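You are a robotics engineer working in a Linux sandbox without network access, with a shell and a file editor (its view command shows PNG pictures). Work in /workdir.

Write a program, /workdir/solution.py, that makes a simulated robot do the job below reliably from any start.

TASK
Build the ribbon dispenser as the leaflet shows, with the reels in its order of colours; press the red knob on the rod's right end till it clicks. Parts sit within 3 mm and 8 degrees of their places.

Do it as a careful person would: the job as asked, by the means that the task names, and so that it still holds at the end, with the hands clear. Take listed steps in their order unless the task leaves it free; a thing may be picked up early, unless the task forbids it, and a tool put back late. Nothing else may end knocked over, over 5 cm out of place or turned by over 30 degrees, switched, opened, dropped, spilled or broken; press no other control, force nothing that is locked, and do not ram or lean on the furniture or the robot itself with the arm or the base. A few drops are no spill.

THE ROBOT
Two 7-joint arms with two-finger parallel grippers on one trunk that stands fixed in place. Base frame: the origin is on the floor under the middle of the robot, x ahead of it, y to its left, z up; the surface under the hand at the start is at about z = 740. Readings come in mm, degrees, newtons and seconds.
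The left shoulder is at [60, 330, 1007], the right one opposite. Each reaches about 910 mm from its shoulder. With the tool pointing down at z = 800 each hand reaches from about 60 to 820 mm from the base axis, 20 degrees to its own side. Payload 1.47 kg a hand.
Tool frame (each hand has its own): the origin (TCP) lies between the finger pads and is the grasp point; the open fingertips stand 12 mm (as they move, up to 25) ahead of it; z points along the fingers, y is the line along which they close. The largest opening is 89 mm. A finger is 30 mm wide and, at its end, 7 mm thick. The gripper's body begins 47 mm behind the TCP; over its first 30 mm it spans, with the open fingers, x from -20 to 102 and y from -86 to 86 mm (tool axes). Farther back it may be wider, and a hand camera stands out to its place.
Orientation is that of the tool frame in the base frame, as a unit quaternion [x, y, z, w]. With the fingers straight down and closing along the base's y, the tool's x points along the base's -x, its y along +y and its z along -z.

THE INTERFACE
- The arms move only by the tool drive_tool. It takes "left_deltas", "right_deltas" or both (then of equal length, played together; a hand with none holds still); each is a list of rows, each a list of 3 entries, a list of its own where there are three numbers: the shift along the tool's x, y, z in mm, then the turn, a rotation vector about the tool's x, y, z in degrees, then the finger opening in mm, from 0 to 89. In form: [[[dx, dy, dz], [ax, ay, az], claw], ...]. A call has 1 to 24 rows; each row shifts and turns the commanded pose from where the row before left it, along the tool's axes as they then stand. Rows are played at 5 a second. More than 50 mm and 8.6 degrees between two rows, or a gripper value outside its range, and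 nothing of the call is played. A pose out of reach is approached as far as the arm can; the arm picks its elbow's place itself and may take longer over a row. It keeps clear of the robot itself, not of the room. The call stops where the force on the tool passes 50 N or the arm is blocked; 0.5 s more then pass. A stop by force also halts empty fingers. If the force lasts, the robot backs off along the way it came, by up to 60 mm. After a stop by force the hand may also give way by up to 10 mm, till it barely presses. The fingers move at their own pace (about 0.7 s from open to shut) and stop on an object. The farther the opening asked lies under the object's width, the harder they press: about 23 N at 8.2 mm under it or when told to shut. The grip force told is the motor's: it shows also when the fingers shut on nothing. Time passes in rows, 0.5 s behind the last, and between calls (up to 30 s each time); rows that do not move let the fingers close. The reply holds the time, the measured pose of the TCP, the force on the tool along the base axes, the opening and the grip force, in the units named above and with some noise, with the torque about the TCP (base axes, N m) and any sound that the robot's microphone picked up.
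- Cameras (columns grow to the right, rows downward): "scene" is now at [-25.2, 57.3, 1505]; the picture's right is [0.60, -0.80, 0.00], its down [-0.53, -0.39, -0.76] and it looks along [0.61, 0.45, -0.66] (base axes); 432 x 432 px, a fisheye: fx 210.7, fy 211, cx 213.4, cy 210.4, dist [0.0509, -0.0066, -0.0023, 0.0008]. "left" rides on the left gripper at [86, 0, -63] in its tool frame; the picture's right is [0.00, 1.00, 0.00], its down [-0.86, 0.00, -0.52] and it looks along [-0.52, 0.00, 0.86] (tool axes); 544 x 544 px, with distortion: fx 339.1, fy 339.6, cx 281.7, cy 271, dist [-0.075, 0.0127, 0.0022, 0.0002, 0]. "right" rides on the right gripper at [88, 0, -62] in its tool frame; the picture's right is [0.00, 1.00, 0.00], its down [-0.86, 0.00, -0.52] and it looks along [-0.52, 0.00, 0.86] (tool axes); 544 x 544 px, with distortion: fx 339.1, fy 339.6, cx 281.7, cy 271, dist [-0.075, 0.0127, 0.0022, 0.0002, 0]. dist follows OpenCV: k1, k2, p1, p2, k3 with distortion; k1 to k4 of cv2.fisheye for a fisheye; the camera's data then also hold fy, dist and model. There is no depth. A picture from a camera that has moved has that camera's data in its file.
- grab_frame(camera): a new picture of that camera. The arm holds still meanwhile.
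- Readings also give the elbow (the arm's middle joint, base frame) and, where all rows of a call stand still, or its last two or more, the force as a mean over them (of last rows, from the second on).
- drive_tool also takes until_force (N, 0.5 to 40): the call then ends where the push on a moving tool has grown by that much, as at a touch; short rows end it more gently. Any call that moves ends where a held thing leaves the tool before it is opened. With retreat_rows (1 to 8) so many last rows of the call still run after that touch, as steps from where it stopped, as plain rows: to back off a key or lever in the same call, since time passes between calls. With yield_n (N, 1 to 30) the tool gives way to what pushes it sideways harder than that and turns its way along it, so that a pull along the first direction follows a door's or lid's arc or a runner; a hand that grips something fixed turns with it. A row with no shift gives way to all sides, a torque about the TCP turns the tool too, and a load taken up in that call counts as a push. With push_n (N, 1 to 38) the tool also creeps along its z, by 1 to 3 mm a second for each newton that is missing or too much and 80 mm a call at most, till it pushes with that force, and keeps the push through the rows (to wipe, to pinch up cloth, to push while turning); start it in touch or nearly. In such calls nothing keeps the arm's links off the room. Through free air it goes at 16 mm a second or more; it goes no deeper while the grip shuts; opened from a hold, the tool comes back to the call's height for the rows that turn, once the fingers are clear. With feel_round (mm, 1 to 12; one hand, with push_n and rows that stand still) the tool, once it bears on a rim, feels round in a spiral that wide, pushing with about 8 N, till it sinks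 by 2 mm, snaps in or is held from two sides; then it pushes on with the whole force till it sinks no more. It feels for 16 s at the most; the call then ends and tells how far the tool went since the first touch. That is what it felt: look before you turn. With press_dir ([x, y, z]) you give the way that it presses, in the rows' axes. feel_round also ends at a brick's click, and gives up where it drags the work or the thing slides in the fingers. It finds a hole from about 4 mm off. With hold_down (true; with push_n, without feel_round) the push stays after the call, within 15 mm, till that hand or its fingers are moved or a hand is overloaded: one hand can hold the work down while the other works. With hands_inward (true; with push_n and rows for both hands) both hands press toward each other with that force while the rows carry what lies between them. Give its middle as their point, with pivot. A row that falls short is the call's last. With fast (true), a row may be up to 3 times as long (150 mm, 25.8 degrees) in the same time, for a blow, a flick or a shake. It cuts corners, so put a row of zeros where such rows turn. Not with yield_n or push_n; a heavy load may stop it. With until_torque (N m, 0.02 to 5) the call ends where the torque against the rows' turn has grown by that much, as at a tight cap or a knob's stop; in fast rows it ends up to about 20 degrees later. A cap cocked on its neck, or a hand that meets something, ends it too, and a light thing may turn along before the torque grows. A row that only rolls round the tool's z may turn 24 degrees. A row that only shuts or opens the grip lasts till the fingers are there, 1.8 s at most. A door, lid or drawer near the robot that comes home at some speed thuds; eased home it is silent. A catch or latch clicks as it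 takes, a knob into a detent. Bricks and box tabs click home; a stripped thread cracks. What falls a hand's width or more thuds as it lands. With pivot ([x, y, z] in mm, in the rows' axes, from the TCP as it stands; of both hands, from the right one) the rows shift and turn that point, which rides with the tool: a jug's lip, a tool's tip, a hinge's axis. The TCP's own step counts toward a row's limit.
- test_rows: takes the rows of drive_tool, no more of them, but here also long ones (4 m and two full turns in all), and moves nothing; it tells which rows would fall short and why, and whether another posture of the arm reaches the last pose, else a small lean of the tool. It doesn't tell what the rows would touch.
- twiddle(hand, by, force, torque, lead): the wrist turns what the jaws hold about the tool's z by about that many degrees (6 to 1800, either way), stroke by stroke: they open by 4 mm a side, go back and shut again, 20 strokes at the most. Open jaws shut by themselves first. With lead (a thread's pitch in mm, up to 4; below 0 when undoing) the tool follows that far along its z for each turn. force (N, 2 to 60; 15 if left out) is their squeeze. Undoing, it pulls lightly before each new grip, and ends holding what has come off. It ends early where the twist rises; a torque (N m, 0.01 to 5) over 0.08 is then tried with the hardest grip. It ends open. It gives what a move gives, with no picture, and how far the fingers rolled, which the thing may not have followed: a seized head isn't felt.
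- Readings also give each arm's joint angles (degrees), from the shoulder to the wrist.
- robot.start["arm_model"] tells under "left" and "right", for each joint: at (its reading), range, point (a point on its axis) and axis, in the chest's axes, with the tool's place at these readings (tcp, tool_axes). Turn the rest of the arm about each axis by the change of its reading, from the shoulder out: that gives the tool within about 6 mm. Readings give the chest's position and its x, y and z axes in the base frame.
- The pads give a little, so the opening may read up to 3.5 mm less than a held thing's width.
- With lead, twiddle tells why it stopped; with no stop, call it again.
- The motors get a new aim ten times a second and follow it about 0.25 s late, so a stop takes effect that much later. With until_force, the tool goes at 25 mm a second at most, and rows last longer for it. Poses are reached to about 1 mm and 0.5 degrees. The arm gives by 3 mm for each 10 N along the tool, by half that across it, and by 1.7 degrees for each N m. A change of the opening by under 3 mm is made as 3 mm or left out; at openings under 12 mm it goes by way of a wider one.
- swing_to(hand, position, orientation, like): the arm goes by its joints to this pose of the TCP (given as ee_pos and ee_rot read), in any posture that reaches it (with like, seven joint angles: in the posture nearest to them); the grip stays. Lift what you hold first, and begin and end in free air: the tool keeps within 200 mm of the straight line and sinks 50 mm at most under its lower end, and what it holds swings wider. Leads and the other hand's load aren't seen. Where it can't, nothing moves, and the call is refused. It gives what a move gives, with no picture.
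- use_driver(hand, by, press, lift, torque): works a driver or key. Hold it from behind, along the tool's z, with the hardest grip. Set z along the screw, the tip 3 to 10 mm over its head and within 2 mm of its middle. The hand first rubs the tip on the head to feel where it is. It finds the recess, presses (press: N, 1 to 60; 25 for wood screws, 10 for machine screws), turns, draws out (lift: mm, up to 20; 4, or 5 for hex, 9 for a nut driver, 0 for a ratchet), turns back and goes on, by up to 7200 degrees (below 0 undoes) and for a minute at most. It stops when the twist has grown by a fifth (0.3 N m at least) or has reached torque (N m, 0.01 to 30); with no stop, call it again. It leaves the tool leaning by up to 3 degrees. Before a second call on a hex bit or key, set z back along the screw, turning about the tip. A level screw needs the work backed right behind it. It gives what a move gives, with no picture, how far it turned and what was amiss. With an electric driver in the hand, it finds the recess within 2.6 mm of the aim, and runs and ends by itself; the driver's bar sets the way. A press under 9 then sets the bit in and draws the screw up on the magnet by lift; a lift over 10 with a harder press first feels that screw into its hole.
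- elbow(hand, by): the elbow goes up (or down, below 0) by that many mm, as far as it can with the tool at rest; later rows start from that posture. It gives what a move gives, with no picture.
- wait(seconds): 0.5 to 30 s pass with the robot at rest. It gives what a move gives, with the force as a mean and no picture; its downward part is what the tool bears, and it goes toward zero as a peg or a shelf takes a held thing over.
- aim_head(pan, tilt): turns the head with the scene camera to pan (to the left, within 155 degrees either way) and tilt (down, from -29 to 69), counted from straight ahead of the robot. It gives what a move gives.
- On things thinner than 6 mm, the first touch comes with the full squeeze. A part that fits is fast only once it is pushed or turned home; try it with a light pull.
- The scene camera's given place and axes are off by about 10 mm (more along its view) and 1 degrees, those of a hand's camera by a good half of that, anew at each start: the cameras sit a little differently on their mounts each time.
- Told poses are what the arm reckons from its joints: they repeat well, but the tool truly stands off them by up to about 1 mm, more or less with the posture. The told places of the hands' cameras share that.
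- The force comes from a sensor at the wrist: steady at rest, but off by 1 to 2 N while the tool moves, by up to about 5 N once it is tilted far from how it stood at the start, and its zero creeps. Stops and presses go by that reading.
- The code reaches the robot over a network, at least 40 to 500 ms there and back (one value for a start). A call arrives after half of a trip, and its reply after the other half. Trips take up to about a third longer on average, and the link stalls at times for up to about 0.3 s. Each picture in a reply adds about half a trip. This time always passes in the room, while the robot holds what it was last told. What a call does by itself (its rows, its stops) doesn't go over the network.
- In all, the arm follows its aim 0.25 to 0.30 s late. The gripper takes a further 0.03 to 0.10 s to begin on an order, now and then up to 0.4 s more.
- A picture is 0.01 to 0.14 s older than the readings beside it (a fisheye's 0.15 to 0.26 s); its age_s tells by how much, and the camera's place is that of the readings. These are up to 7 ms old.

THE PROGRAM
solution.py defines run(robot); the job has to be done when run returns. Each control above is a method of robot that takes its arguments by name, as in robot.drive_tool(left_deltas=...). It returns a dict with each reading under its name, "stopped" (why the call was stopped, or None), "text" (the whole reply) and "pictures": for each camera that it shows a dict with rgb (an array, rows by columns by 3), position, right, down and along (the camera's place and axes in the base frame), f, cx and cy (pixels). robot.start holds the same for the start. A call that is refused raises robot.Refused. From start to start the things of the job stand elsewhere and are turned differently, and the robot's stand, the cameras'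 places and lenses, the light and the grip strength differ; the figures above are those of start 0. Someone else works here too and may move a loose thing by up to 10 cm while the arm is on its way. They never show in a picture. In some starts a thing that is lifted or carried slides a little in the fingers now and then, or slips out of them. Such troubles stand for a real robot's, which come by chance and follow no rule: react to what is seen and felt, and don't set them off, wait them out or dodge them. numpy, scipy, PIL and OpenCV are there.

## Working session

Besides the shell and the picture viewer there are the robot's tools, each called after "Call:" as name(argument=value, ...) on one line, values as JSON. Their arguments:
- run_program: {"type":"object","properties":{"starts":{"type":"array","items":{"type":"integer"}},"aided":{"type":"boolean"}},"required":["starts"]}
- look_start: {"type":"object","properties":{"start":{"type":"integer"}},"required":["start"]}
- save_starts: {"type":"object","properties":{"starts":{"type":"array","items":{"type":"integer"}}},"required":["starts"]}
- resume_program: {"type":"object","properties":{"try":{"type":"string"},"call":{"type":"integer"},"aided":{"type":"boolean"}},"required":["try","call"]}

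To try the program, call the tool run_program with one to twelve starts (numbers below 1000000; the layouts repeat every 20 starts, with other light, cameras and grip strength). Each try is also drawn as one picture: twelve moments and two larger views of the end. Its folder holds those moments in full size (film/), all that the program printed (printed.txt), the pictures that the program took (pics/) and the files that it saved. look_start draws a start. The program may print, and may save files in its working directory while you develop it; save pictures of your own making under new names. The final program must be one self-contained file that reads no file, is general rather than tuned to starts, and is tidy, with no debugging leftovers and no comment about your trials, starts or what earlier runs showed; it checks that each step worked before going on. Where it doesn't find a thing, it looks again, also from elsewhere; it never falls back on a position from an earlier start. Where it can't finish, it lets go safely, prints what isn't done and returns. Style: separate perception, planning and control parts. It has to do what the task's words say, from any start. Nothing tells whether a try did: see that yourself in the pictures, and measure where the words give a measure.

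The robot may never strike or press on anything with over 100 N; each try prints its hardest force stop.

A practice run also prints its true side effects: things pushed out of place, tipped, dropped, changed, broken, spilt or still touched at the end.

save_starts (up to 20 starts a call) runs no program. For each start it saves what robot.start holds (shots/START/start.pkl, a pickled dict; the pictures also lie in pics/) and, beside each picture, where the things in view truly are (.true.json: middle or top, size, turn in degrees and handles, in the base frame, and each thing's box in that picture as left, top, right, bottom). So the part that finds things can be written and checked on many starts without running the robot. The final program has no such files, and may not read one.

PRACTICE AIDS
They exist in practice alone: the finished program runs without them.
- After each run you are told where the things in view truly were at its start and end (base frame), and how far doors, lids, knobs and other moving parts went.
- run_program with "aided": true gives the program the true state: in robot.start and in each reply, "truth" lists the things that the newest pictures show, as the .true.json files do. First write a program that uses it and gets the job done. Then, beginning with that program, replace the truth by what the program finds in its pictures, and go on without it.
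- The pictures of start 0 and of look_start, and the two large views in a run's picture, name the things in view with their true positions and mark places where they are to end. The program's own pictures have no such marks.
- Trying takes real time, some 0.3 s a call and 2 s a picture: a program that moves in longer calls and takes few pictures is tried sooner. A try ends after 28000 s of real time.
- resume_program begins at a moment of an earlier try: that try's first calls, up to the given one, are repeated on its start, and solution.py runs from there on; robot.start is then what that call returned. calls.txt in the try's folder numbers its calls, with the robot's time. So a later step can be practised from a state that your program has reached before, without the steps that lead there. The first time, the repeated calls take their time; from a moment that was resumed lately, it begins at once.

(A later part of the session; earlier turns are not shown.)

```bash
cd /workdir; cat src/e_*.py
```

```text
# ---------------------------------------------------------------------------
# Planning: grasps, vantages, routes, and a site for the board
# ---------------------------------------------------------------------------

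OPEN = 89.0
SHOULDER = {"left": np.array([60.0, 330.0, 1007.0]), "right": np.array([60.0, -330.0, 1007.0])}
SIDE = {"left": 1.0, "right": -1.0}
OTHER = {"left": "right", "right": "left"}
UPPER_ARM, FOREARM = 298.0, 354.0
FINGERS_DOWN = turn(y=180)
FACING = -90.0                  # the board's yaw when its front is turned to the robot
MOST_TILT = 62.0                # of a tool that takes or places something
HOPELESS = 150.0                # a grasp that costs this much is not tried
MEETING = np.array([430.0, 0.0, 190.0])     # where a part is handed on, over the table


def pointing(yaw, lean=0.0):
    """The tool pointing down, its camera on the side opposite to the yaw; a lean lifts the camera."""
    return turn(z=yaw) @ turn(y=lean) @ FINGERS_DOWN


def looking_at(point, distance, yaw, pitch):
    """The tool's pose for its camera to look at a point, toward the yaw and pitched from straight down."""
    tool = pointing(yaw, 31.1 - pitch)
    camera = tool @ CAMERA_MOUNT
    return shift(*(np.asarray(point) - distance * camera[:3, 2] - camera[:3, 3])) @ tool


def raised(pose, height):
    return shift(z=height) @ pose


def backed(tool, distance):
    return tool @ shift(z=-distance)


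def tilt(tool):
    return angle_between(tool[:3, 2], -UP)


def heading(tool):
    _, _, z, w = Rotation.from_matrix(tool[:3, :3] @ FINGERS_DOWN[:3, :3]).as_quat()
    return wrap(2 * np.degrees(np.arctan2(z, w)))


def bearing(hand, tool):
    offset = tool[:3, 3] - SHOULDER[hand]
    return np.degrees(np.arctan2(offset[1], offset[0]))


def winding(hand, tool):
    """About how far the last joint is turned from one of its stops; the other is at 360."""
    return (SIDE[hand] * (heading(tool) - bearing(hand, tool))) % 360.0


def wrist(hand, tool):
    flange = carry(tool, [0, 0, -247])
    inward = SHOULDER[hand] - flange
    return flange + 76 * unit(inward - (inward @ tool[:3, 2]) * tool[:3, 2])


def high_elbow(hand, tool):
    """Where the elbow is when it is held as high as it can be."""
    end = wrist(hand, tool)
    span = min(np.linalg.norm(end - SHOULDER[hand]), UPPER_ARM + FOREARM - 1)
    along = unit(end - SHOULDER[hand])
    run = (span ** 2 + UPPER_ARM ** 2 - FOREARM ** 2) / (2 * span)
    return SHOULDER[hand] + run * along + np.sqrt(max(UPPER_ARM ** 2 - run ** 2, 0)) * unit(UP - along[2] * along)


def forearm(hand, tool):
    end = wrist(hand, tool)
    return Box([-52, -52, -50], [52, 52, FOREARM], frame(end, UP, high_elbow(hand, tool) - end))


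def strain(hand, tool):
    """A cost for poses near the end of the arm's reach or of the last joint's travel."""
    stretch = np.linalg.norm(wrist(hand, tool) - SHOULDER[hand])
    return (max(stretch - 595, 0) / 10) ** 2 + (max(abs(winding(hand, tool) - 180) - 135, 0) / 7) ** 2


def closeness(gap, wish):
    """A cost for a gap that is narrower than wished."""
    return 8 * (max(wish - gap, 0) / wish) ** 2 + (40 - 5 * gap if gap < 0.3 else 0)


def track(hand, start, wound, goals, step=40.0):
    """The poses, one for each row, that lead through the goals. The tool turns the way that its last joint allows."""
    poses = []
    for goal in goals:
        rewound = winding(hand, goal)
        if abs(wrap(rewound - wound)) < 20:
            rewound = wound + wrap(rewound - wound)
        yaw, spin = heading(start), SIDE[hand] * (rewound - wound) + bearing(hand, goal) - bearing(hand, start)
        first = turn(z=-yaw) @ shift(*-start[:3, 3]) @ start
        last = turn(z=-yaw - spin) @ shift(*-goal[:3, 3]) @ goal
        move = goal[:3, 3] - start[:3, 3]
        count = int(np.ceil(max(np.linalg.norm(move) / step, (abs(spin) + apart(first, last)[1]) / 8, 1)))
        for share in np.arange(1, count + 1) / count:
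            poses.append(shift(*(start[:3, 3] + share * move)) @ turn(z=yaw + spin * share) @ blend(first, last, share))
        poses.append(poses[-1])
        start, wound = goal, rewound
    return poses


@functools.lru_cache(maxsize=64)
def hand_skin(opening):
    return np.vstack([box.skin(5.0 if i < 4 else 14.0) for i, box in enumerate(hand_boxes(opening))])


class Grip:
    """How a kind of thing is held: the opening before, its width, the opening after, the tool's poses on it with
    their costs, the turns of the thing that make no difference, how it may slide in the fingers, and its weight."""

    def __init__(self, opening, width, release, holds, ways, play=LOOSE, weight=0.2):
        self.opening, self.width, self.release = opening, width, release
        self.holds = sorted(holds, key=lambda option: option[0])
        self.ways, self.play, self.weight = np.array(ways), play, weight


def holds(point, pasts, width, yaws, leans=(0,), side=np.eye(4), extra=0.0):
    """Poses of the tool whose fingertips go past a point by some distance, each with a cost; the deeper the better.
    The tool comes from above, or from where side turns that."""
    return [(extra + abs(lean) / 40 + (max(pasts) - past) / 2,
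             backed(shift(*point) @ side @ pointing(yaw, lean), fingertip(width) - past))
            for past in pasts for yaw in yaws for lean in leans]


AS_IS = [np.eye(4)]
EITHER_FACE = [np.eye(4), HALF_TURN]
ROLLED = [turn(x=angle) for angle in np.arange(0, 360, 7.5)]
ROLLED_EITHER_END = ROLLED + [HALF_TURN @ way for way in ROLLED]
PLATE_PLAY = (0.15, 3, 3, 5, 0.4, 0.4)
PLATE_LEANS = (0, 12, 24, 36, -12, -24, -36)
ROD_HEAD = (ROD_NECK - 1.5 - FINGER_HALF, 0, 0)
KNOB_BACK = (1.5 + FINGER_HALF - KNOB_HALF, 0, 0)
GRIPS = {
    "board": Grip(58, 44, 58, holds((0, SLOT_Y, 15), (0,), 44, (0, 180)), AS_IS, weight=3.0),
    "cheek": Grip(24, 6, 18, holds((0, 0, 42), (20, 16, 12, 4), 6, (-90, 90), PLATE_LEANS), AS_IS, PLATE_PLAY),
    "divider": Grip(24, 6, 18, holds((0, 0, 42), (20, 16, 12, 4), 6, (-90,), PLATE_LEANS), EITHER_FACE, PLATE_PLAY),
    "reel": Grip(70, 56, 66, holds((0, 0, 0), (22, 17, 12, 7), 56, (0,), (0, 10, 20, -10, -20)), ROLLED_EITHER_END,
                 (3, 0.2, 3, 0, 5, 0.7), 1.0),
    "rod": Grip(36, 22, 36, holds(ROD_HEAD, (20, 14, 9), 22, (0,)) + holds(ROD_HEAD, (14, 9), 22, (180,), extra=10),
                ROLLED, (3, 1.2, 5, 0, 3, 0.7)),
    "knob": Grip(29, 22, 36, holds(KNOB_BACK, (9, 6), 22, (180,)) + holds(KNOB_BACK, (9, 6), 22, (0,), extra=8)
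                 + holds(np.add(KNOB_BACK, (7, 0, 0)), (6,), 22, (0, 180), extra=12), ROLLED, (3, 0.2, 3, 0, 5, 1)),
    "bar": Grip(22, 8, 13, holds((0, 0, 0), (4.5,), 8, (0,)), ROLLED_EITHER_END, (3, 0.2, 3, 0, 3, 0.5)),
}
BAR_WAYS = np.array([turn(x=35) @ way for way in EITHER_FACE])      # the hand leans away from the reels

# Grips for a part that lies badly. They leave room for the other hand to take it over.
FACE, BACK = turn(y=90), turn(y=-90)
PLATE_FOOT = [hold for angle in range(60, 301, 30) for hold in holds((0, 0, 7), (7,), 6, (-90, 90), side=turn(x=angle))]
RESCUES = {
    "cheek": [Grip(OPEN, 74, OPEN, holds((0, -15, 12), (2, 0.5), 74, (180,), side=FACE)
                   + holds((0, -15, 12), (2, 0.5), 74, (0,), side=BACK), AS_IS),
              Grip(24, 6, 24, PLATE_FOOT, AS_IS)],
    "divider": [Grip(58, 44, 58, holds((0, 0, 7), (2, 0.5), 44, (180,), side=FACE), EITHER_FACE),
                Grip(24, 6, 24, PLATE_FOOT, AS_IS)],
    "reel": [Grip(70, 56, 66, holds((0, 0, 0), (7, 0), 56, (0,), side=FACE), ROLLED_EITHER_END[::2], weight=1.0)],
    "rod": [Grip(24, 8, 24, holds((45, 0, 0), (3.5,), 8, (180,)), ROLLED)],
    "knob": [Grip(32, 22, 30, holds((0, 0, 0), (-3,), 22, (0,), side=BACK), ROLLED[::2])],
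    "bar": [],
}


def places():
    """Where the parts belong on the board: the slots and the bays from left to right, then rod, knob and bar."""
    return ([shift(PITCH * (i - 2.5), SLOT_Y, SLOT_FLOOR) for i in range(6)],
            [shift(PITCH * (i - 2), SLOT_Y, AXLE_Z) for i in range(5)],
            shift(-CHEEK_FACE - 1 - ROD_NECK, SLOT_Y, AXLE_Z), shift(CHEEK_FACE + KNOB_HALF + 1, SLOT_Y, AXLE_Z),
            shift(0, BAR_Y, BAR_Z))


SLOTS, BAYS, ROD_PLACE, KNOB_PLACE, BAR_PLACE = places()
ALL_PLACES = {"cheek": SLOTS[::5], "divider": SLOTS[1:5], "reel": BAYS, "rod": [ROD_PLACE], "knob": [KNOB_PLACE],
              "bar": [BAR_PLACE]}


class Planner:
    """Chooses poses and ways that keep clear of what the scene holds. The stance tells how the hands stand."""

    def __init__(self, scene, stance):
        self.scene, self.stance = scene, stance

    def held_by(self, hand):
        return next((thing for thing in self.scene.things if thing.parent == hand), None)

    def fixtures(self, without=()):
        """Boxes about the table, the leaflets and all that is not in a hand."""
        boxes = [Box([-2000, -2000, -50], [2000, 2000, 0], self.scene.table.pose())]
        boxes += [Box([-214, -50, -90], [214, 310, 2], pose) for pose in self.scene.leaflets]
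        for thing in self.scene.things:
            if thing not in without and not thing.in_hand():
                boxes += [box.at(thing.pose()) for box in thing.shape.boxes]
        return boxes

    def arm_boxes(self, hand):
        tool, held = self.stance.aim[hand], self.held_by(hand)
        boxes = [box.at(tool, 6.0) for box in hand_boxes(self.stance.width(hand))] + [forearm(hand, tool)]
        return boxes + ([box.at(tool @ held.link.pose) for box in held.shape.boxes] if held else [])

    def body(self, opening, held=None):
        """Points on a hand and on what it holds, in the tool frame."""
        points = hand_skin(round(opening))
        return np.vstack([points, carry(held.link.pose, held.shape.skin)]) if held else points

    @staticmethod
    def gaps(hand, tool, body, boxes):
        """How far a hand at this pose, with its forearm, stays from each box; far counts as 40."""
        points = np.vstack([carry(tool, body), forearm(hand, tool).centreline()])
        radii = np.r_[np.zeros(len(body)), np.full(len(points) - len(body), 55.0)]
        gaps = np.full(len(boxes), 40.0)
        rough = points[::12]
        for i, box in enumerate(boxes):
            if box.gap(rough).min() < 130:
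                gaps[i] = min((box.gap(points) - radii).min(), 40.0)
        return gaps

    def cost(self, hand, tool, opening, boxes, wish=8.0):
        return strain(hand, tool) + closeness(self.gaps(hand, tool, self.body(opening), boxes).min(), wish)

    def best_way(self, hand, pose, ways, hold, opening, boxes, bound=np.inf):
        """The cost, and the turn of the thing at this pose, with which a hold on it suits the hand best."""
        tools, best = pose @ ways @ hold, (bound, None)
        for i in np.argsort(tools[:, 2, 2]):
            price = tilt(tools[i]) / 15
            if tilt(tools[i]) > MOST_TILT or price >= best[0]:
                break
            if price + strain(hand, tools[i]) < best[0]:
                price += self.cost(hand, tools[i], opening, boxes)
                if price < best[0]:
                    price += 0.5 * self.cost(hand, backed(tools[i], 60), opening, boxes)
                best = min(best, (price, ways[i]), key=lambda option: option[0])
        return best

    def take_way(self, hand, part, grip, hold, bound=np.inf):
        """The same for taking a part. The fingertips advance as they shut."""
        shut = backed(hold, min(fingertip(grip.opening) - fingertip(grip.width), 0))
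        return self.best_way(hand, part.pose(), grip.ways, shut, grip.opening, self.fixtures([part]), bound)

    def place_way(self, hand, part, place, hold, bound=np.inf):
        grip = GRIPS[part.kind]
        ways, without = grip.ways, [part]
        if part.kind == "bar":
            ways, without = BAR_WAYS, [part] + self.scene.all_of("reel")
        pose = self.scene.the("board").pose() @ place
        return self.best_way(hand, pose, ways, hold, grip.release, self.fixtures(without), bound)

    def grasp(self, hand, part, place=None, bound=HOPELESS):
        """The cost, the grip, the turn of the part and the hold on it that suit both taking and placing it; with no
        place, for handing it on."""
        best = (bound, None, None, None)
        for grip in RESCUES[part.kind] if place is None else [GRIPS[part.kind]]:
            for price, hold in grip.holds:
                cost, way = self.take_way(hand, part, grip, hold, best[0] - price)
                if way is not None and place is not None:
                    price += self.place_way(hand, part, place, hold, best[0] - price - cost)[0] + 1e-6
                if way is not None and price + cost < best[0]:
                    best = (price + cost, grip, way, hold)
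        return best

    def meetings(self, giver, opening, part, place):
        """Ways to hand a part on, the best first: the giver's pose, the taker's turn of the part and its hold."""
        taker, grip, first = OTHER[giver], GRIPS[part.kind], inverse(part.link.pose)
        boxes = [box.at(first) for width in (self.stance.width(giver), opening) for box in hand_boxes(width)]
        body, options = self.body(grip.opening), []
        for price, hold in grip.holds:
            price += self.place_way(taker, part, place, hold, 20.0)[0]
            for way in grip.ways[::max(1, len(grip.ways) // 24)] if price < 20 else []:
                second = way @ hold
                gap = min(box.gap(carry(second, body)).min() for box in boxes)
                if gap < 1 or angle_between(first[:3, 2], second[:3, 2]) > 2 * MOST_TILT:
                    continue
                across = backed(second, 150)[:3, 3] - backed(first, 150)[:3, 3]
                between = frame(part.shape.middle, across, first[:3, 2] + second[:3, 2])
                for yaw in range(-60, 61, 20):
                    pose = frame(MEETING + self.scene.height * UP, turn(z=yaw)[:3, 1] * SIDE[taker], -UP) @ inverse(between)
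                    cost = (price + closeness(gap, 10) + abs(yaw) / 20 + abs(tilt(pose @ first) - 45) / 15
                            + strain(giver, pose @ first) + strain(taker, pose @ second))
                    options.append((cost, pose @ first, way, hold))
        return [option[1:] for option in sorted(options, key=lambda option: option[0])]

    def lowest(self, hand):
        """The height of the lowest point of a hand and what it holds."""
        return carry(self.stance.aim[hand], self.body(self.stance.width(hand), self.held_by(hand)))[:, 2].min()

    def clear_spot(self, hand):
        """The tool's pose for setting down what it holds on bare table nearby."""
        tool, body = self.stance.aim[hand], self.body(self.stance.width(hand), self.held_by(hand))
        tool = raised(tool, self.scene.height - self.lowest(hand))
        boxes = self.fixtures()[1:] + self.arm_boxes(OTHER[hand])

        def cost(spot):
            under = carry(spot, self.held_by(hand).link.pose[:3, 3]) * [1, 1, 0] + self.scene.height * UP
            return (closeness(self.gaps(hand, spot, body, boxes).min(), 30) + strain(hand, spot) + apart(spot, tool)[0] / 50
                    + 50 * (1 - self.scene.bare(under + Box([-50, -50, 0], [50, 50, 0]).lattice(25.0)).mean()))

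        return min((shift(x, y) @ tool for x in range(-200, 201, 40) for y in range(-200, 201, 40)), key=cost)

    def route(self, hand, goal, opening):
        """The poses of a clear way to the goal, and by how much it falls short of being clear."""
        start, wound, held = self.stance.aim[hand], self.stance.wound(hand), self.held_by(hand)
        body = self.body(self.stance.width(hand), held)
        if not held and abs(opening - self.stance.width(hand)) > 3:
            body = np.vstack([body, self.body(opening)])
        fixtures, arm = self.fixtures(), self.arm_boxes(OTHER[hand])
        boxes = fixtures + arm
        room, step = (24.0, 25.0) if held else (13.0, 40.0)
        wanted = np.minimum(np.minimum(self.gaps(hand, start, body, boxes), room) - 1, np.r_[
            self.gaps(hand, goal, body, fixtures) - 1, np.full(len(arm), 5.0)])
        if (self.gaps(hand, goal, body, boxes) < wanted).any():
            return [], np.inf
        best = ([], np.inf)
        for vias in self.detours(hand, start, goal):
            poses, short = track(hand, start, wound, vias + [goal], step), 0.0
            for gaps in self.gaps_along(hand, [start] + poses, body, boxes):
                short = max(short, (wanted - gaps).max())
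                if short >= best[1]:
                    break
            best = min(best, (poses, short), key=lambda option: option[1])
            if short <= 0:
                break
        return best

    def gaps_along(self, hand, poses, body, boxes):
        """The gaps at the poses, and between them where something is near."""
        before = self.gaps(hand, poses[0], body, boxes)
        for a, b in zip(poses, poses[1:]):
            after = self.gaps(hand, b, body, boxes)
            yield after
            if before.min() + after.min() < 60 and sum(apart(a, b)) > 8:
                yield from (self.gaps(hand, blend(a, b, share), body, boxes) for share in (0.5, 0.25, 0.75))
            before = after

    @staticmethod
    def detours(hand, start, goal):
        """Lists of poses to pass, the shortest ways first."""
        yield []
        top = max(start[2, 3], goal[2, 3])
        for rise, back, out in sorted(itertools.product((0, 18, 40, 75, 130), (0, 40, 90), (0, 90)), key=sum):
            over = [raised(pose, top + rise - pose[2, 3]) for pose in (start, goal)]
            aside = [shift(-back, SIDE[hand] * out) @ pose for pose in over] if back or out else []
            yield over[:1] + aside + over[1:]

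    @staticmethod
    def standoff(part, hold, opening):
        """How far back from a hold on a part the fingertips are clear of it."""
        return max(fingertip(opening) - carry(inverse(hold), part.shape.skin)[:, 2].min(), 0.0) + 6

    def rest(self, hand):
        """A pose high at the hand's own side, with the last joint wound much as it is."""
        tool = shift(370, SIDE[hand] * 420, self.scene.height + 240)
        wound = np.clip(self.stance.wound(hand), 60, 300)
        return tool @ pointing(bearing(hand, tool) + SIDE[hand] * wound)

    def vantages(self, hand, sample, points, wishes):
        """Poses for a hand to see the points, the best first, of wishes that give cost, distance, yaw and pitch."""
        boxes = self.fixtures() + self.arm_boxes(OTHER[hand])
        wishes, priced, given = sorted(wishes, reverse=True), [], []
        while wishes or priced:
            if wishes and not (priced and priced[-1][0] <= wishes[-1][0]):
                price, *where = wishes.pop()
                tool = looking_at(points.mean(axis=0), *where)
                view = sample.moved({hand: tool, OTHER[hand]: self.stance.aim[OTHER[hand]]},
                                    {hand: OPEN, OTHER[hand]: self.stance.width(OTHER[hand])})
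                price += self.cost(hand, tool, OPEN, boxes, wish=25.0)
                price += 12 * (1 - view.shows(points, self.scene.things).mean())
                priced = sorted(priced + [(price, tool)], key=lambda option: -option[0])
                continue
            tool = priced.pop()[1]
            if all(sum(apart(tool, other)) > 45 for other in given):
                given.append(tool)
                yield tool

    def site(self):
        """The pose on the table at which the board is best built on; its present one if that will do."""
        board = self.scene.the("board")
        here = board.pose()
        boxes = self.fixtures([board] + self.scene.load(board))[1:]
        leaflets = boxes[:len(self.scene.leaflets)]
        footprint = Box([-92, -45, 0], [92, 45, 0]).lattice(15.0)
        axle = shift(0, SLOT_Y, AXLE_Z + 14)

        def cost(pose):
            gap = min(box.gap(carry(pose, board.shape.skin)).min() for box in boxes)
            total = (max(18 - gap, 0) / 4) ** 2 + (100 if gap < 4 else 0) + (wrap(yaw_of(pose) - FACING) / 18) ** 2
            total += strain("right", pose @ SLOTS[0] @ shift(z=110) @ pointing(-90, 12))
            total += strain("left", pose @ BAYS[-1] @ shift(z=70) @ pointing(0, -5))
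            for hand, x, yaw in (("left", -275, 0), ("left", -98, 0), ("right", 125, 180)):
                total += self.cost(hand, pose @ axle @ shift(x) @ pointing(yaw), 36, leaflets, wish=20.0)
            return total

        if cost(here) < 3:
            return here
        sites = [shift(x, y) @ shift(*here[:3, 3]) @ turn(z=FACING + yaw)
                 for x in range(-60, 61, 15) for y in range(-60, 61, 20) for yaw in range(-24, 25, 8)]
        sites = [pose for pose in sites if min(box.gap(carry(pose, footprint)).min() for box in boxes) > 4]
        ranked = sorted(((cost(pose) + apart(pose, here)[0] / 60 + 1.5, pose) for pose in sites), key=lambda o: o[0])
        for price, pose in ranked:
            if price > cost(here):
                break
            spots = carry(pose, footprint)
            if (self.scene.bare(spots) | (board.shape.hull.at(here).gap(spots) < 12)).mean() > 0.93:
                return pose
        return here
```

```bash
cd /workdir; cat src/f_*.py src/z_dev.py; cat dev/lg.sh dev/slides.py dev/snap.py
```

```text
# ---------------------------------------------------------------------------
# Control: driving the arms
# ---------------------------------------------------------------------------

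class Slipped(Exception):
    """What a hand held is no longer between its fingers."""

    def __init__(self, hand):
        super().__init__(f"something slipped from the {hand} hand")
        self.hand = hand


class Arms:
    """Drives the hands by poses in the base frame, and keeps count of what they were last told."""

    def __init__(self, robot):
        self.robot, self.reading = robot, robot.start
        self.aim = {hand: self.pose(hand) for hand in HANDS}
        self.claw = {hand: self.width(hand) for hand in HANDS}
        self.holding = {}       # for each hand that holds something, how wide that is
        self.snaps = 0          # how many snaps and clicks have been heard

    def pose(self, hand):
        pose = shift(*self.reading[hand + "_ee_pos"])
        pose[:3, :3] = Rotation.from_quat(self.reading[hand + "_ee_rot"]).as_matrix()
        return pose

    def width(self, hand):
        return float(self.reading[hand + "_gripper_width"])

    def force(self, hand):
        return np.array(self.reading.get(hand + "_mean force", self.reading[hand + "_force"]), float)

    def wound(self, hand):
        """The winding of the pose aimed at, on the side of the stops where the last joint is."""
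        wound, joint = winding(hand, self.aim[hand]), self.reading[hand + "_joint angles"][6] + 180
        return wound + 360 * np.round((joint - wound) / 360)

    def rows(self, hand, leg):
        steps = [untwist(inverse(a) @ b) for a, b in zip(leg, leg[1:])]
        return {hand + "_deltas": [[step[:3].tolist(), step[3:].tolist(), float(self.claw[hand])] for step in steps]}

    def can_play(self, hand, poses):
        """Asks the robot whether the poses are in reach."""
        leg = [self.aim[hand]] + poses[::-int(np.ceil(len(poses) / 24))][::-1]
        return "fall short" not in self.robot.test_rows(**self.rows(hand, leg))["text"]

    def raise_elbow(self, hand):
        """Brings an elbow that has strayed to one side back to the top."""
        top, elbow = high_elbow(hand, self.aim[hand]), np.array(self.reading[hand + "_elbow"])
        if np.linalg.norm(top - elbow) > 70:
            self.reading = self.robot.elbow(hand=hand, by=float(top[2] - elbow[2] + 10))
            self.check_holds()

    def drive(self, legs, **options):
        """One call, in which each hand that is named goes from pose to pose."""
        for hand, leg in legs.items():
            options.update(self.rows(hand, leg))
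            self.aim[hand] = leg[-1]
        self.reading = self.robot.drive_tool(**options)
        heard = [line for line in self.reading["text"].lower().splitlines() if "heard" in line]
        self.snaps += any("snap" in line or "click" in line for line in heard)
        for hand in HANDS:
            if hand not in legs and self.reading["stopped"] and apart(self.aim[hand], self.pose(hand))[0] > 1.2:
                self.aim[hand] = self.pose(hand)

    def play(self, hand, poses, **options):
        """Plays the poses as rows, and lets the readings correct the aim. Returns what was amiss, or None."""
        for first in range(0, len(poses), 24):
            leg = [self.aim[hand]] + poses[first:first + 24]
            self.drive({hand: leg}, **options)
            if self.reading["stopped"]:
                passed = [blend(a, b, share) for a, b in zip(leg, leg[1:]) for share in np.linspace(0, 1, 21)]
                self.aim[hand] = min(passed, key=lambda pose: sum(apart(pose, self.pose(hand))))
                break
        self.check_holds()
        distance, angle = apart(self.aim[hand], self.pose(hand))
        if np.linalg.norm(self.force(hand)) > 7:
            return self.reading["stopped"] or "the hand bears on something"
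        if distance > 4 or angle > 2:
            self.aim[hand] = self.pose(hand)
            return self.reading["stopped"] or "the pose is out of reach"
        self.aim[hand] = blend(self.aim[hand], self.pose(hand), 0.7)
        return self.reading["stopped"]

    def check_holds(self):
        for hand, width in self.holding.items():
            if self.width(hand) < width - 3.5:
                del self.holding[hand]
                raise Slipped(hand)

    def glide(self, hand, goals, step=25.0, **options):
        """Goes straight through the goals."""
        return self.play(hand, track(hand, self.aim[hand], self.wound(hand), goals, step), **options)

    def feel(self, hand, *goals, force=4.0, step=5.0):
        """Goes slowly through the goals, till the hand meets something."""
        return self.glide(hand, goals, step, until_force=force)

    def squeeze(self):
        """Presses the hands toward each other, ever harder till something snaps, and parts them again."""
        snaps, between = self.snaps, self.pose("left")[:3, 3] - self.pose("right")[:3, 3]
        for force in (10, 15, 20, 25, 30, 36):
            self.drive({hand: [self.aim[hand]] * 7 for hand in HANDS}, push_n=force, hands_inward=True,
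                       pivot=(between / 2 @ self.pose("right")[:3, :3]).tolist())
            if self.snaps > snaps:
                break
        spans = np.r_[np.linspace(0, 0.7 * force + 8, 9), 0.7 * force + 8]
        self.drive({hand: [shift(*SIDE[hand] * span * unit(between)) @ self.aim[hand] for span in spans]
                    for hand in HANDS})
        self.aim = {hand: self.pose(hand) for hand in HANDS}

    def trim(self, hand, goal, back, within=0.35, point=(0, 0, 0)):
        """Lines a point of the tool up with the goal, each time coming from the side that back points to."""
        for _ in range(4):
            miss = carry(goal, point) - carry(self.pose(hand), point)
            if np.linalg.norm(np.cross(miss, unit(back))) < within and apart(goal, self.pose(hand))[1] < within + 0.2:
                return
            if self.play(hand, [shift(*back) @ goal, goal]):
                return

    def wiggle(self, hand, way, steps):
        """Moves by some steps along the way, swaying a little so that nothing that is drawn out stays jammed."""
        start = self.aim[hand]
        sway = [0.5, 0.5, -0.5, -0.5] * steps
        poses = [shift(*way * (i + 1) / steps) @ start @ shift(sway[i], sway[i]) for i in range(steps)]
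        return self.play(hand, poses + [shift(*way) @ start] * 4)

    def set_claw(self, hand, opening):
        self.claw[hand] = opening
        self.holding.pop(hand, None)
        self.play(hand, [self.aim[hand]] * 3)

    def grip(self, hand, width):
        """Shuts the fingers. Tells whether they hold something of this width."""
        self.set_claw(hand, 0)
        if -4 < self.width(hand) - width < 2.5:
            self.holding[hand] = self.width(hand)
        return hand in self.holding

    def picture(self, hand):
        return self.robot.grab_frame(camera=hand)["pictures"][hand]


# ======================= development only =======================
import pickle, time, base64, zlib, traceback, os
np.set_printoptions(precision=2, suppress=True, linewidth=200)
DEV = dict(calls=0, log=[], job=None, snaps=[], truth=None, t0=time.time())
def log(*a):
    j = DEV['job']
    DEV['log'].append('[%d %.0f] ' % (DEV['calls'], j.arms.reading['t'] if j else 0) + ' '.join(str(x) for x in a))
def state_of(job):
    S = job.scene; L = lambda l: (l.pose, l.mean, l.spread)
    par = lambda t: t.parent if t.parent in HANDS else -1 if t.parent is S.table else S.things.index(t.parent)
    return dict(things=[(t.kind, par(t), L(t.link), t.colour) for t in S.things], mounts={h: L(S.mounts[h]) for h in HANDS},
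                lenses={h: S.lenses[h].error for h in HANDS}, table=L(S.table.link), leaflets=S.leaflets,
                order=[S.things.index(r) for r in job.order] if job.order else None, aim=dict(job.arms.aim), claw=dict(job.arms.claw), holding=dict(job.arms.holding),
                extra={k: copy.deepcopy(v) for k, v in vars(job).items() if k not in ('arms', 'scene', 'planner', 'tools', 'latest', 'order')},
                reading={k: v for k, v in job.arms.reading.items() if k not in ('pictures', 'truth', 'arm_model')})
def restore(job, st):
    S = job.scene
    def setl(l, v): l.pose, l.mean, l.spread = v
    S.things = [Thing(k, None, np.eye(4), (0,) * 6) for k, *_ in st['things']]
    for t, (k, p, l, c) in zip(S.things, st['things']):
        t.parent = p if p in HANDS else S.table if p == -1 else S.things[p]; setl(t.link, l); t.colour = c
    for h in HANDS: setl(S.mounts[h], st['mounts'][h]); S.lenses[h].error = st['lenses'][h]
    setl(S.table.link, st['table']); S.leaflets = st['leaflets']
    job.order = [S.things[i] for i in st['order']] if st['order'] else None
    job.arms.aim, job.arms.claw = dict(st['aim']), dict(st['claw'])
    vars(job).update(st['extra']); job.arms.holding = dict(st.get('holding', {}))
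class Rec:
    def __init__(s, robot): s.r = robot; s.start = robot.start; s.Refused = robot.Refused
    def __getattr__(s, name):
        def call(**kw):
            DEV['calls'] += 1
            out = getattr(s.r, name)(**kw)
            if out.get('truth'): DEV['truth'] = out['truth']
            DEV['last'] = out
            return out
        return call
def _wrap(cls, name, after=None, before=None):
    f = getattr(cls, name)
    def g(self, *a, **k):
        if before: before(self, *a, **k)
        out = f(self, *a, **k)
        if after: after(self, out, *a, **k)
        return out
    setattr(cls, name, g)
KNOWN = ('t:', 'left', 'right', 'chest', 'head pan')
def _played(A, out, hand, poses, **o):
    if not poses: return
    e = untwist(inverse(poses[-1]) @ A.pose(hand)); e[:3] = A.pose(hand)[:3, 3] - poses[-1][:3, 3]
    extra = [l for l in A.reading['text'].split('\n') if not l.startswith(KNOWN) and not l.startswith('stopped')]
    log(' ', hand[0], len(poses), o or '', 'p', A.pose(hand)[:3, 3].round(1), 'e', e.round(1), 'F', A.force(hand), 'w', A.width(hand), 'STOP ' + out[:70] if out else '', *extra)
_wrap(Arms, 'play', _played)
def _driven(A, out, legs, **o):
    if len(legs) > 1: log('  both', o.get('push_n'), *[x for h in HANDS for x in (A.pose(h)[:3, 3].round(1), A.force(h))], A.reading['stopped'], 'snaps', A.snaps)
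_wrap(Arms, 'drive', _driven)
_wrap(Arms, 'can_play', lambda A, out, h, p: out or log('cannot', h, p[-1][:3, 3].round(), DEV['last']['text'][:150]))
_re = Arms.raise_elbow
def _relb(A, h):
    n, e = DEV['calls'], A.reading[h + '_elbow']; _re(A, h)
    if 0 and DEV['calls'] > n: log('  elbow', h, np.round(e), np.round(A.reading[h + '_elbow']), np.round(A.reading[h + '_joint angles']), (A.pose(h) - A.aim[h])[:3, 3].round(1))
Arms.raise_elbow = _relb
_ch = Arms.check_holds
def _chk(A):
    try: _ch(A)
    except Slipped as e:
        log('SLIPPED', e.hand, A.pose(e.hand)[:3, 3].round(), A.reading['stopped']); raise
Arms.check_holds = _chk
def _looked(job, out, *hands):
    n = DEV['calls'] - len(hands)
    for v in out: n += 1; v.n = n
    DEV['snaps'].append(dict(call=DEV['calls'], state=state_of(job), truth=DEV['truth'], views=[dict(n=v.n, hand=v.hand, pic={k: x for k, x in v.picture.items() if k != 'rgb'}, openings=v.openings, tools={h: [l.pose for l in c] for h, c in v.tools.items()}) for v in out]))
_wrap(Job, 'look', _looked)
def _ns(views): return [v.n for v in views]
def _pp(p): return '%s yaw %.1f' % (p[:3, 3].round(1), yaw_of(p))
_wrap(Scene, 'follow', lambda S, out, views, c: log('follow', _ns(views), c.kind, out, _pp(c.pose()), 'moved', c.link.strayed()[[0, 1, 5]], 'agree %.2f' % agreement(traces_of(views, [c] + S.load(c), S.things)), 'slack', *[views[0].tools[v.hand][1].strayed() for v in views]))
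_wrap(Scene, 'gauge', lambda S, out, views, p: log('gauge', _ns(views), p.kind, out, untwist(DEV['job'].hold[p.parent] @ p.link.pose), 'agree', *['%.2f' % agreement(traces_of([v], [p], S.things)) for v in views]))
_wrap(Scene, 'sees', lambda S, out, views, p: log('sees', _ns(views), p.kind, out, p.link.strayed(), 'agree %.2f' % agreement(traces_of(views, [p], S.things))))
_wrap(Scene, 'find', lambda S, out, views, k: log('find', k, out, _pp(S.the(k).pose()) if out else ''))
_wrap(Scene, 'tell_bore', lambda S, out, v, k: log('bore', v.n, k.link.pose[:3, 0].round(1)))
_wrap(Scene, 'seek', lambda S, out, views, p, *a: log('seek', _ns(views), p.kind, p.colour, out, carry(p.pose(), p.shape.middle).round(1), 'x', p.pose()[:3, 0].round(2), 'z', p.pose()[:3, 2].round(2), 'agree %.2f' % agreement(traces_of(views[:4], [p], S.things)), 'truth', *[np.round(t['centre']) for t in DEV['truth'] or [] if p.kind in t['name'].split()[-1] and np.linalg.norm(np.array(t['centre']) - carry(p.pose(), p.shape.middle)) < 25]))
_wrap(Planner, 'site', lambda P, out, *a: log('site', _pp(out)))
_wrap(Planner, 'grasp', lambda P, out, h, p, pl=None, *a: out[1] and log('grasp', h, p.kind, 'rescue' if pl is None else '', 'cost %.1f' % out[0], 'tilt %.0f' % tilt(p.pose() @ out[2] @ out[3]), 'hold', untwist(out[3] @ inverse(FINGERS_DOWN)).round()))
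_wrap(Planner, 'route', lambda P, out, h, *a: out[1] and np.isfinite(out[1]) and log('route', h, 'short', out[1]))
def _step(name):
    def before(job, *a, **k):
        log('==', name, *[x.kind for x in a if isinstance(x, Thing)], 'real %.0f cpu %.0f' % (time.time() - DEV['t0'], time.process_time()))
        DEV.setdefault('marks', {})[DEV['calls']] = (name, state_of(job))
    if hasattr(Job, name): _wrap(Job, name, before=before)
for _n in ('hand_on', 'leave', 'fetch', 'search', 'inspect', 'recover'): _step(_n)
_init = Job.__init__
def _new(job, robot):
    _init(job, robot); DEV['job'] = job
    if RESUME:
        DEV['calls'], st = pickle.loads(zlib.decompress(base64.b64decode(RESUME)))
        restore(job, st); job.arms.reading = st['reading']
        for h in HANDS: job.latest[h] = View(dict(st['pics'][h], rgb=np.zeros((544, 544, 3), np.uint8)), h, job.scene.mounts[h], job.scene.lenses[h], {g: [Link()] for g in HANDS}, {})
        job.survey = lambda: None; job.set_board = lambda *a: None
Job.__init__ = _new
_run = run
def run(robot):
    try: _run(Rec(robot))
    except Exception: print(traceback.format_exc()[-900:])
    finally:
        log('end real %.0f cpu %.0f' % (time.time() - DEV['t0'], time.process_time()))
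        DEV.setdefault('marks', {})[DEV['calls']] = ('end', state_of(DEV['job']))
        open('log.txt', 'w').write('\n'.join(DEV['log']) + '\n')
        pickle.dump(dict(snaps=DEV['snaps'], marks=DEV['marks']), open('snaps.pkl', 'wb'))
        print(DEV['log'][-1])
#!/bin/bash
# lg.sh run from to
awk -v a=$2 -v b=$3 '{n=substr($1,2)+0; if(n>=a&&n<=b)print}' /workdir/runs/$1*/log.txt | sed 's/STOP stopped in row/STOP row/; s/(.* hand): the force on.*much//; s/{.until_force.: /f/; s/ slack.*//; s/  */ /g; s/\[ /[/g' | cut -c1-170
import re,glob,sys,numpy as np
for f in sorted(glob.glob('/workdir/runs/%s*/log.txt'%sys.argv[1])):
    out=[];n=0;prev=None
    for l in open(f):
        if '== ' in l and l.split('== ')[1].split()[0] in('lower_in','thread_rod','set_knob','set_board'): n+=1;prev=None
        m=re.search(r'gauge \[.*?\] (\w+) (\w+) \[(.*?)\]',l)
        if m:
            v=np.array(m[3].split(),float)
            if prev is not None: out.append('%d:again'%n)
            if m[2]=='False' or np.abs(v[:3]).max()>2 or np.abs(v[3:]).max()>2.5: out.append('%d:%s%s%s'%(n,m[1],'' if m[2]=='True' else '!',v.round().astype(int).tolist()))
            prev=v
        if 'SLIPPED' in l: out.append('%d:SLIP'%n)
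        if '== search' in l: out.append('%d:search %s'%(n,l.split()[4]))
    print(f.split('/')[-2],n,' '.join(out).replace(', ',','))
exec(open('/workdir/dev/lib.py').read())
_z=open('/workdir/src/z_dev.py').read()
exec(_z[_z.index('def restore'):_z.index('class Rec')])
class Fake:
    def __init__(s,r): s.start=r
_cache={}
def snaps(run):
    d=glob.glob(f'/workdir/runs/{run}*/snaps.pkl')[0]
    if d not in _cache: _cache[d]=pickle.load(open(d,'rb'))
    return os.path.dirname(d),_cache[d]
def picfile(d,D,n):
    ns=[v['n'] for s in D['snaps'] for v in s['views']]
    fs=sorted((f for f in glob.glob(d+'/pics/*.png') if 'scene' not in f),key=lambda f:int(os.path.basename(f).split('_')[0]))
    return fs[len(fs)-len(ns)+ns.index(n)]
def load(run,*calls):
    """Job in the state of the last of these looks, with their views."""
    d,D=snaps(run); sn=[s for s in D['snaps'] if any(v['n'] in calls for v in s['views'])]
    st=sn[-1]['state']; J=Job(Fake(st['reading'])); restore(J,st); views=[]; made={}
    for s in sn:
        for v in s['views']:
            if v['n'] not in calls: continue
            rgb=np.array(Image.open(picfile(d,D,v['n'])).convert('RGB'))
            tools={h:made.setdefault((h,c[0].tobytes()),[Link(c[0]),Link(np.eye(4),TOOL_SLACK)]) for h,c in v['tools'].items()}
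            w=View(dict(v['pic'],rgb=rgb),v['hand'],J.scene.mounts[v['hand']],J.scene.lenses[v['hand']],tools,v['openings']); w.n=v['n']; views.append(w); J.latest[w.hand]=w
    J.truth=sn[-1]['truth']
    return J,views
def show(J,views,things=None,centre=None,r=130,sc=3,cols=None,out='/workdir/pics/a.png',raw=False):
    S=J.scene; tr=traces_of(views,things or S.things,S.things); ims=[]
    for v in views:
        for t in ([[],tr] if raw else [tr]):
            im=draw(v,t,sc,rot=False)
            if centre is not None:
                c=np.clip(v.project(np.array([centre]))[0],r,544-r).astype(int); im=im[(c[1]-r)*sc:(c[1]+r)*sc,(c[0]-r)*sc:(c[0]+r)*sc]
            ims.append(im[::-1,::-1])
    tile(ims,cols or min(len(ims),2),out)
```

```bash
cd /workdir; sed -n 1,300p src/g_*.py
```

```text
# ---------------------------------------------------------------------------
# The job
# ---------------------------------------------------------------------------

ATTEMPTS = 5
MISHAPS = 12
HOVER = 70.0                                    # how far back a hand stops to look before it grips
TOOL_SLACK = (0.5, 0.5, 0.5, 0.12, 0.12, 0.12)     # how far a tool may stand off its reading
SURVEY = [("left", (520, 230), 440, 12, 17), ("right", (520, -120), 440, -3, 17),
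          ("left", (680, 260), 440, 15, 30), ("right", (680, -60), 400, 0, 30),
          ("left", (600, 520), 440, 25, 25), ("right", (450, -260), 300, -70, 15),
          ("left", (450, 330), 330, 60, 15), ("right", (450, 20), 320, -25, 15),
          ("right", (450, -200), 330, -40, 15), ("left", (480, 100), 280, 35, 25)]
PLATES = (("cheek", 5), ("cheek", 0), ("divider", 1), ("divider", 2), ("divider", 3), ("divider", 4))
ON_BOARD = {"reel": (1.5, 0.7, 0.5, 0, 2, 2), "divider": (0.5, 0.5, 0.5, 0.7, 2, 1), "cheek": (0.5, 0.5, 0.5, 0.7, 2, 1),
            "rod": (3, 0.7, 0.7, 0, 0.4, 0.4), "knob": (3, 0.7, 0.7, 0, 2, 2), "bar": (2, 0.7, 0.7, 0, 0.4, 0.4)}
# From a part's place on the board: where it waits to be gauged, from how far to the side it is watched there, the height
# from which it is lowered, and the shifts by which it is tried till it goes in.
PLATE_APPROACH = ((0, 0, 46), 70, 12.5, ((0, 0), (0, -0.7), (0, 0.7), (0.6, 0), (-0.6, 0), (0, -1.4), (0, 1.4),
                                         (0.7, 0.7), (-0.7, -0.7), (0.7, -0.7), (-0.7, 0.7)))
APPROACH = {"cheek": PLATE_APPROACH, "divider": PLATE_APPROACH,
            "reel": ((0, 0, 51), 0, 45, ((0, 0), (1.2, 0), (-1.2, 0), (2.4, 0), (-2.4, 0))),
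            "bar": ((0, -22, 45), 50, 13, ((0, 0), (0, -0.7), (0, 0.7), (0, -1.4), (0, 1.4)))}
OFFSETS = ((0, 0), (0, 0), (1.2, 0), (-1.2, 0), (0, 1.2), (0, -1.2))    # by which the rod and the knob are tried
# What it costs if this hand places a kind of part, and what handing a part on costs.
HANDEDNESS = {"cheek": {"right": 0, "left": 15}, "divider": {"right": 0, "left": 15}, "reel": {"left": 0, "right": 15},
              "rod": {"left": 0}, "knob": {"right": 0}, "bar": {"left": 0, "right": 0}}
HANDING_ON = 25
BOARD_FRONT = Box([-92, -45, BOARD_TOP], [92, 0, BOARD_TOP]).lattice(15.0)
# Shut fingers behind the rod's head and behind the knob.
BACKSTOP = holds((-ROD_HALF - FINGER_HALF, 0, 0), (14,), 0, (0,))[0][1]
PUSHER = holds((KNOB_HALF + FINGER_HALF, 0, 0), (14,), 0, (180,))[0][1]


class Trouble(Exception):
    """Something that the robot can't put right."""


class Lost(Exception):
    """A part is not where it ought to be."""

    def __init__(self, part):
        super().__init__(f"the {part.kind} is not seen in its place")
        self.part = part


class Job:
    def __init__(self, robot):
        self.arms, self.scene = Arms(robot), Scene()
        self.planner = Planner(self.scene, self.arms)
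        self.tools, self.latest, self.hold = {}, {}, {}
        self.order, self.site, self.clicked = None, None, False

    @property
    def board(self):
        return self.scene.the("board")

    # Moving and looking

    def travel(self, hand, goal, opening, anyhow=False):
        """Takes a hand to the goal, if the way is clear and in reach, or by the best way. Tells whether it got there."""
        poses, short = self.planner.route(hand, goal, opening)
        if not poses or not anyhow and (short > 0 or not self.arms.can_play(hand, poses)):
            return False
        self.arms.claw[hand] = opening
        amiss = self.arms.play(hand, poses + poses[-1:])
        if amiss:
            self.arms.glide(hand, [raised(self.arms.aim[hand], 30)])
        self.arms.raise_elbow(hand)
        return not amiss

    def get_to(self, hand, goal, opening):
        """The same, but the other hand makes room if it has to."""
        if self.travel(hand, goal, opening):
            return True
        self.retire(OTHER[hand])
        return self.travel(hand, goal, opening, anyhow=True)

    def move(self, hand, goal, opening=None):
        for attempt in range(4):
            if self.get_to(hand, goal, self.arms.claw[hand] if opening is None else opening):
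                return
            if attempt:
                self.retire(hand)
        raise Trouble(f"the {hand} hand can't get to where it is needed")

    def retire(self, hand):
        self.arms.play(hand, self.planner.route(hand, self.planner.rest(hand), self.arms.claw[hand])[0])
        self.arms.raise_elbow(hand)

    def stand(self):
        """The chains of links that lead to the tools as they now stand."""
        for hand in HANDS:
            if hand not in self.tools or sum(apart(self.tools[hand][0].pose, self.arms.pose(hand))) > 0.4:
                self.tools[hand] = [Link(self.arms.pose(hand)), Link(np.eye(4), TOOL_SLACK)]
        return dict(self.tools)

    def look(self, *hands):
        openings = {hand: self.arms.width(hand) for hand in HANDS}
        for hand in hands:
            self.latest[hand] = View(self.arms.picture(hand), hand, self.scene.mounts[hand], self.scene.lenses[hand],
                                     self.stand(), openings)
        return [self.latest[hand] for hand in hands]

    def watch(self, hand, points, yaw, pitch, distance=260):
        """Looks at the points, toward about this yaw."""
        wishes = [(abs(a) / 15 + abs(b) / 10 + c / 30, distance + c, yaw + a, pitch + b)
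                  for a in range(-45, 46, 15) for b in (-20, -10, 0, 8) for c in (0, 30, 60, 100)]
        for tool in itertools.islice(self.planner.vantages(hand, self.latest[hand], points, wishes), 15):
            if self.travel(hand, tool, OPEN):
                break
        return self.look(hand)

    def watch_board(self, hand, points, yaw, pitch):
        """The same, with the points and the yaw given in the board's frame."""
        return self.watch(hand, carry(self.board.pose(), points), yaw + yaw_of(self.board.pose()), pitch)

    def look_round(self, spot):
        """Looks at a spot on the table from four sides."""
        spot = np.r_[spot[:2], self.scene.height]
        points, views = spot + Box([-60, -60, 0], [60, 60, 0]).lattice(30.0), []
        for hand in HANDS:
            self.retire(OTHER[hand])
            for side in (130, 55):
                views += self.watch(hand, points, bearing(hand, shift(*spot)) + SIDE[hand] * side, 28, 280)
        return views

    def look_over(self, aside=(0, 0), hands=HANDS):
        """Looks over the whole table."""
        views = []
        for hand, spot, *where in SURVEY:
            if hand in hands:
                self.get_to(hand, looking_at([*np.add(spot, aside), self.scene.height], *where), OPEN)
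                views += self.look(hand)
        return views

    def survey(self):
        """Finds the cameras' places, the things, and the order of the colours; if need be from other places."""
        for aside in ((0, 0), (35, -45), (-30, 45)):
            missing = self.scene.take_stock(self.look_over(aside))
            self.order = None if missing else self.scene.read_order()
            if self.order:
                return
        raise Trouble(f"the {missing} is not to be seen" if missing else "the leaflet can't be read")

    def search(self, carrier):
        """Looks over the table for the board or a holder that is no longer where it was."""
        spot, views = carrier.pose()[:3, 3], []
        free = [hand for hand in HANDS if not self.planner.held_by(hand)]
        hand = max(free, key=lambda hand: SIDE[hand] * spot[1])
        self.retire(OTHER[hand])
        for side in (0, 70, -70, None):
            if side is None:
                views += self.look_over(hands=free)
            else:
                toward = bearing(hand, shift(*spot)) + SIDE[hand] * 25
                self.get_to(hand, looking_at(spot + [0, side, 0], 380, toward, 18), OPEN)
                views += self.look(hand)
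            if self.scene.find(views, carrier.kind):
                if self.scene.follow(self.scene.best_views(views, carrier, 3), carrier):
                    return
        raise Trouble(f"the {carrier.kind} is not to be seen")

    def recover(self, part):
        """Finds a thing that has fallen or is not where it was thought to be."""
        scene, hand = self.scene, part.parent
        spot = carry(part.pose(self.stand()), part.shape.middle)
        part.put(scene.table, shift(*spot[:2]) @ turn(z=yaw_of(part.pose(self.stand()))), ON_TABLE)
        if hand in HANDS:
            self.arms.set_claw(hand, 0)
            self.arms.glide(hand, [raised(self.arms.aim[hand], 50)])
        if part is self.board:
            return self.search(part)
        for attempt in range(4):
            views = self.look_round(spot)
            self.check_carriers(views, spot)
            if scene.seek(views, part, spot, 60):
                return
            if attempt % 2 == 0:
                scene.seek(views + self.look_over((30 * attempt, 0)), part, spot, 220)
            spot = carry(part.pose(), part.shape.middle)
        raise Trouble(f"the {part.kind} is not to be seen")

    def check_carriers(self, views, spot):
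        """Makes sure of where the board and the holders near a spot stand."""
        for carrier in self.scene.all_of("board", *SEATS):
            near = carrier.shape.hull.at(carrier.pose()).gap(np.r_[spot[:2], self.scene.height]) < 50
            if near and not self.scene.follow(self.scene.best_views(views, carrier, 2), carrier):
                self.search(carrier)

    # Taking and putting

    def take(self, hand, part, choose):
        """Grips a thing and lifts it. choose gives the grip, the turn of the thing and the hold on it."""
        arms = self.arms
        for attempt in range(ATTEMPTS):
            grip, way, hold = choose()
            if grip is None:
                break
            if not self.reach(hand, part, way @ hold, grip.opening, wary=attempt % 2 == 0):
                continue
            start, unladen = arms.aim[hand], arms.force(hand)[2]
            if arms.grip(hand, grip.width):
                seat = part.parent, part.link.pose, part.link.spread
                part.put(hand, inverse(hold), grip.play)
                self.hold[hand] = hold
                if self.draw_out(hand, unladen - grip.weight):
                    if part is not self.board:
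                        arms.glide(hand, [raised(arms.aim[hand], 16)], step=8)
                    return grip
                arms.glide(hand, [start], step=3)
                part.put(*seat)
            arms.set_claw(hand, grip.opening)
            arms.glide(hand, [backed(arms.aim[hand], 50)])
        raise Trouble(f"the {part.kind} can't be gripped")

    def reach(self, hand, part, hold, opening, wary):
        """Brings the open fingers to a hold on a thing, looking on the way whether it stays. Tells whether it got
        there. If it is not wary, it goes on also where the fingers keep it from seeing the thing."""
        arms, scene = self.arms, self.scene
        carrier = part if part is self.board else part.parent
        seated = carrier in scene.things
        tool = part.pose(self.stand()) @ hold
        self.move(hand, backed(tool, HOVER), OPEN)
        for back, leeway in ((self.planner.standoff(part, hold, opening), 12), (3, 5), (0, 3)):
            views, planned, first = self.look(*(HANDS if part.in_hand() else [hand])), tool, back > 3
            if seated and not scene.follow(views, carrier) and first:
                self.search(carrier)
                return False
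            if scene.sees(views, part):
                if part.kind == "knob" and first:
                    scene.tell_bore(self.latest[hand], part)
                tool = part.pose(self.stand()) @ hold
            elif first and not part.in_hand():
                raise Lost(part)
            elif first or wary:
                break
            if sum(apart(tool, planned)) > leeway:
                break
            arms.claw[hand] = opening
            if first:
                blocked = arms.glide(hand, [backed(tool, back)], step=8)
            elif back:
                blocked = arms.feel(hand, backed(tool, back), step=10)
            else:
                arms.trim(hand, tool, -3 * tool[:3, 2], within=0.5)
                blocked = arms.feel(hand, tool)
                if not blocked:
                    return True
            if blocked:
                break
        arms.glide(hand, [backed(planned, HOVER)])
        return False

    def hand_on(self, giver, opening, part, place):
        """Passes a part to the other hand, which takes it as it is needed for its place."""
        arms, taker, grip = self.arms, OTHER[giver], GRIPS[part.kind]
        self.retire(taker)
        for attempt, (tool, way, hold) in enumerate(self.planner.meetings(giver, opening, part, place)[:2 * ATTEMPTS]):
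            if not (self.travel(giver, tool, 0)
                    and self.travel(taker, backed(tool @ part.link.pose @ way @ hold, HOVER), OPEN)
                    and self.reach(taker, part, way @ hold, grip.opening, attempt == 0)):
                self.retire(taker)
                continue
            if arms.grip(taker, grip.width):
                part.put(taker, inverse(hold), grip.play)
                self.hold[taker] = hold
                arms.set_claw(giver, opening)
                arms.glide(giver, [backed(arms.aim[giver], 60)], step=12)
                return self.retire(giver)
            arms.set_claw(taker, grip.opening)
            arms.glide(taker, [backed(arms.aim[taker], HOVER)])
        raise Trouble(f"the {part.kind} can't be handed on")

    def draw_out(self, hand, least_force):
        """Lifts a gripped thing. Stops and says so if it is too heavy, because its holder comes along."""
        for rise in (8, 14):
            self.arms.wiggle(hand, rise * UP, 6)
            if self.arms.force(hand)[2] < least_force - 0.45:
                return False
        return True

    def let_go(self, hand, part, parent, pose, spread):
        self.arms.set_claw(hand, GRIPS[part.kind].release)
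        part.put(parent, pose, spread)
        self.arms.glide(hand, [backed(self.arms.aim[hand], 50)], step=12)

    def gauge(self, hand, part, points, yaw):
        """Measures board and held part with both cameras, the free one looking from about this side. Returns what turns
        a wished pose of the part on the board into the tool's pose, or None if they were not both seen."""
        views = self.watch_board(OTHER[hand], points, yaw, 55) + self.look(hand)
        if not self.scene.follow(views, self.board):
            self.search(self.board)
            return None
        if not self.scene.gauge(views, part):
            return None
        self.scene.settle(views, [self.board, part] + self.scene.load(self.board), ((2, 2),))
        tools = views[0].tools
```

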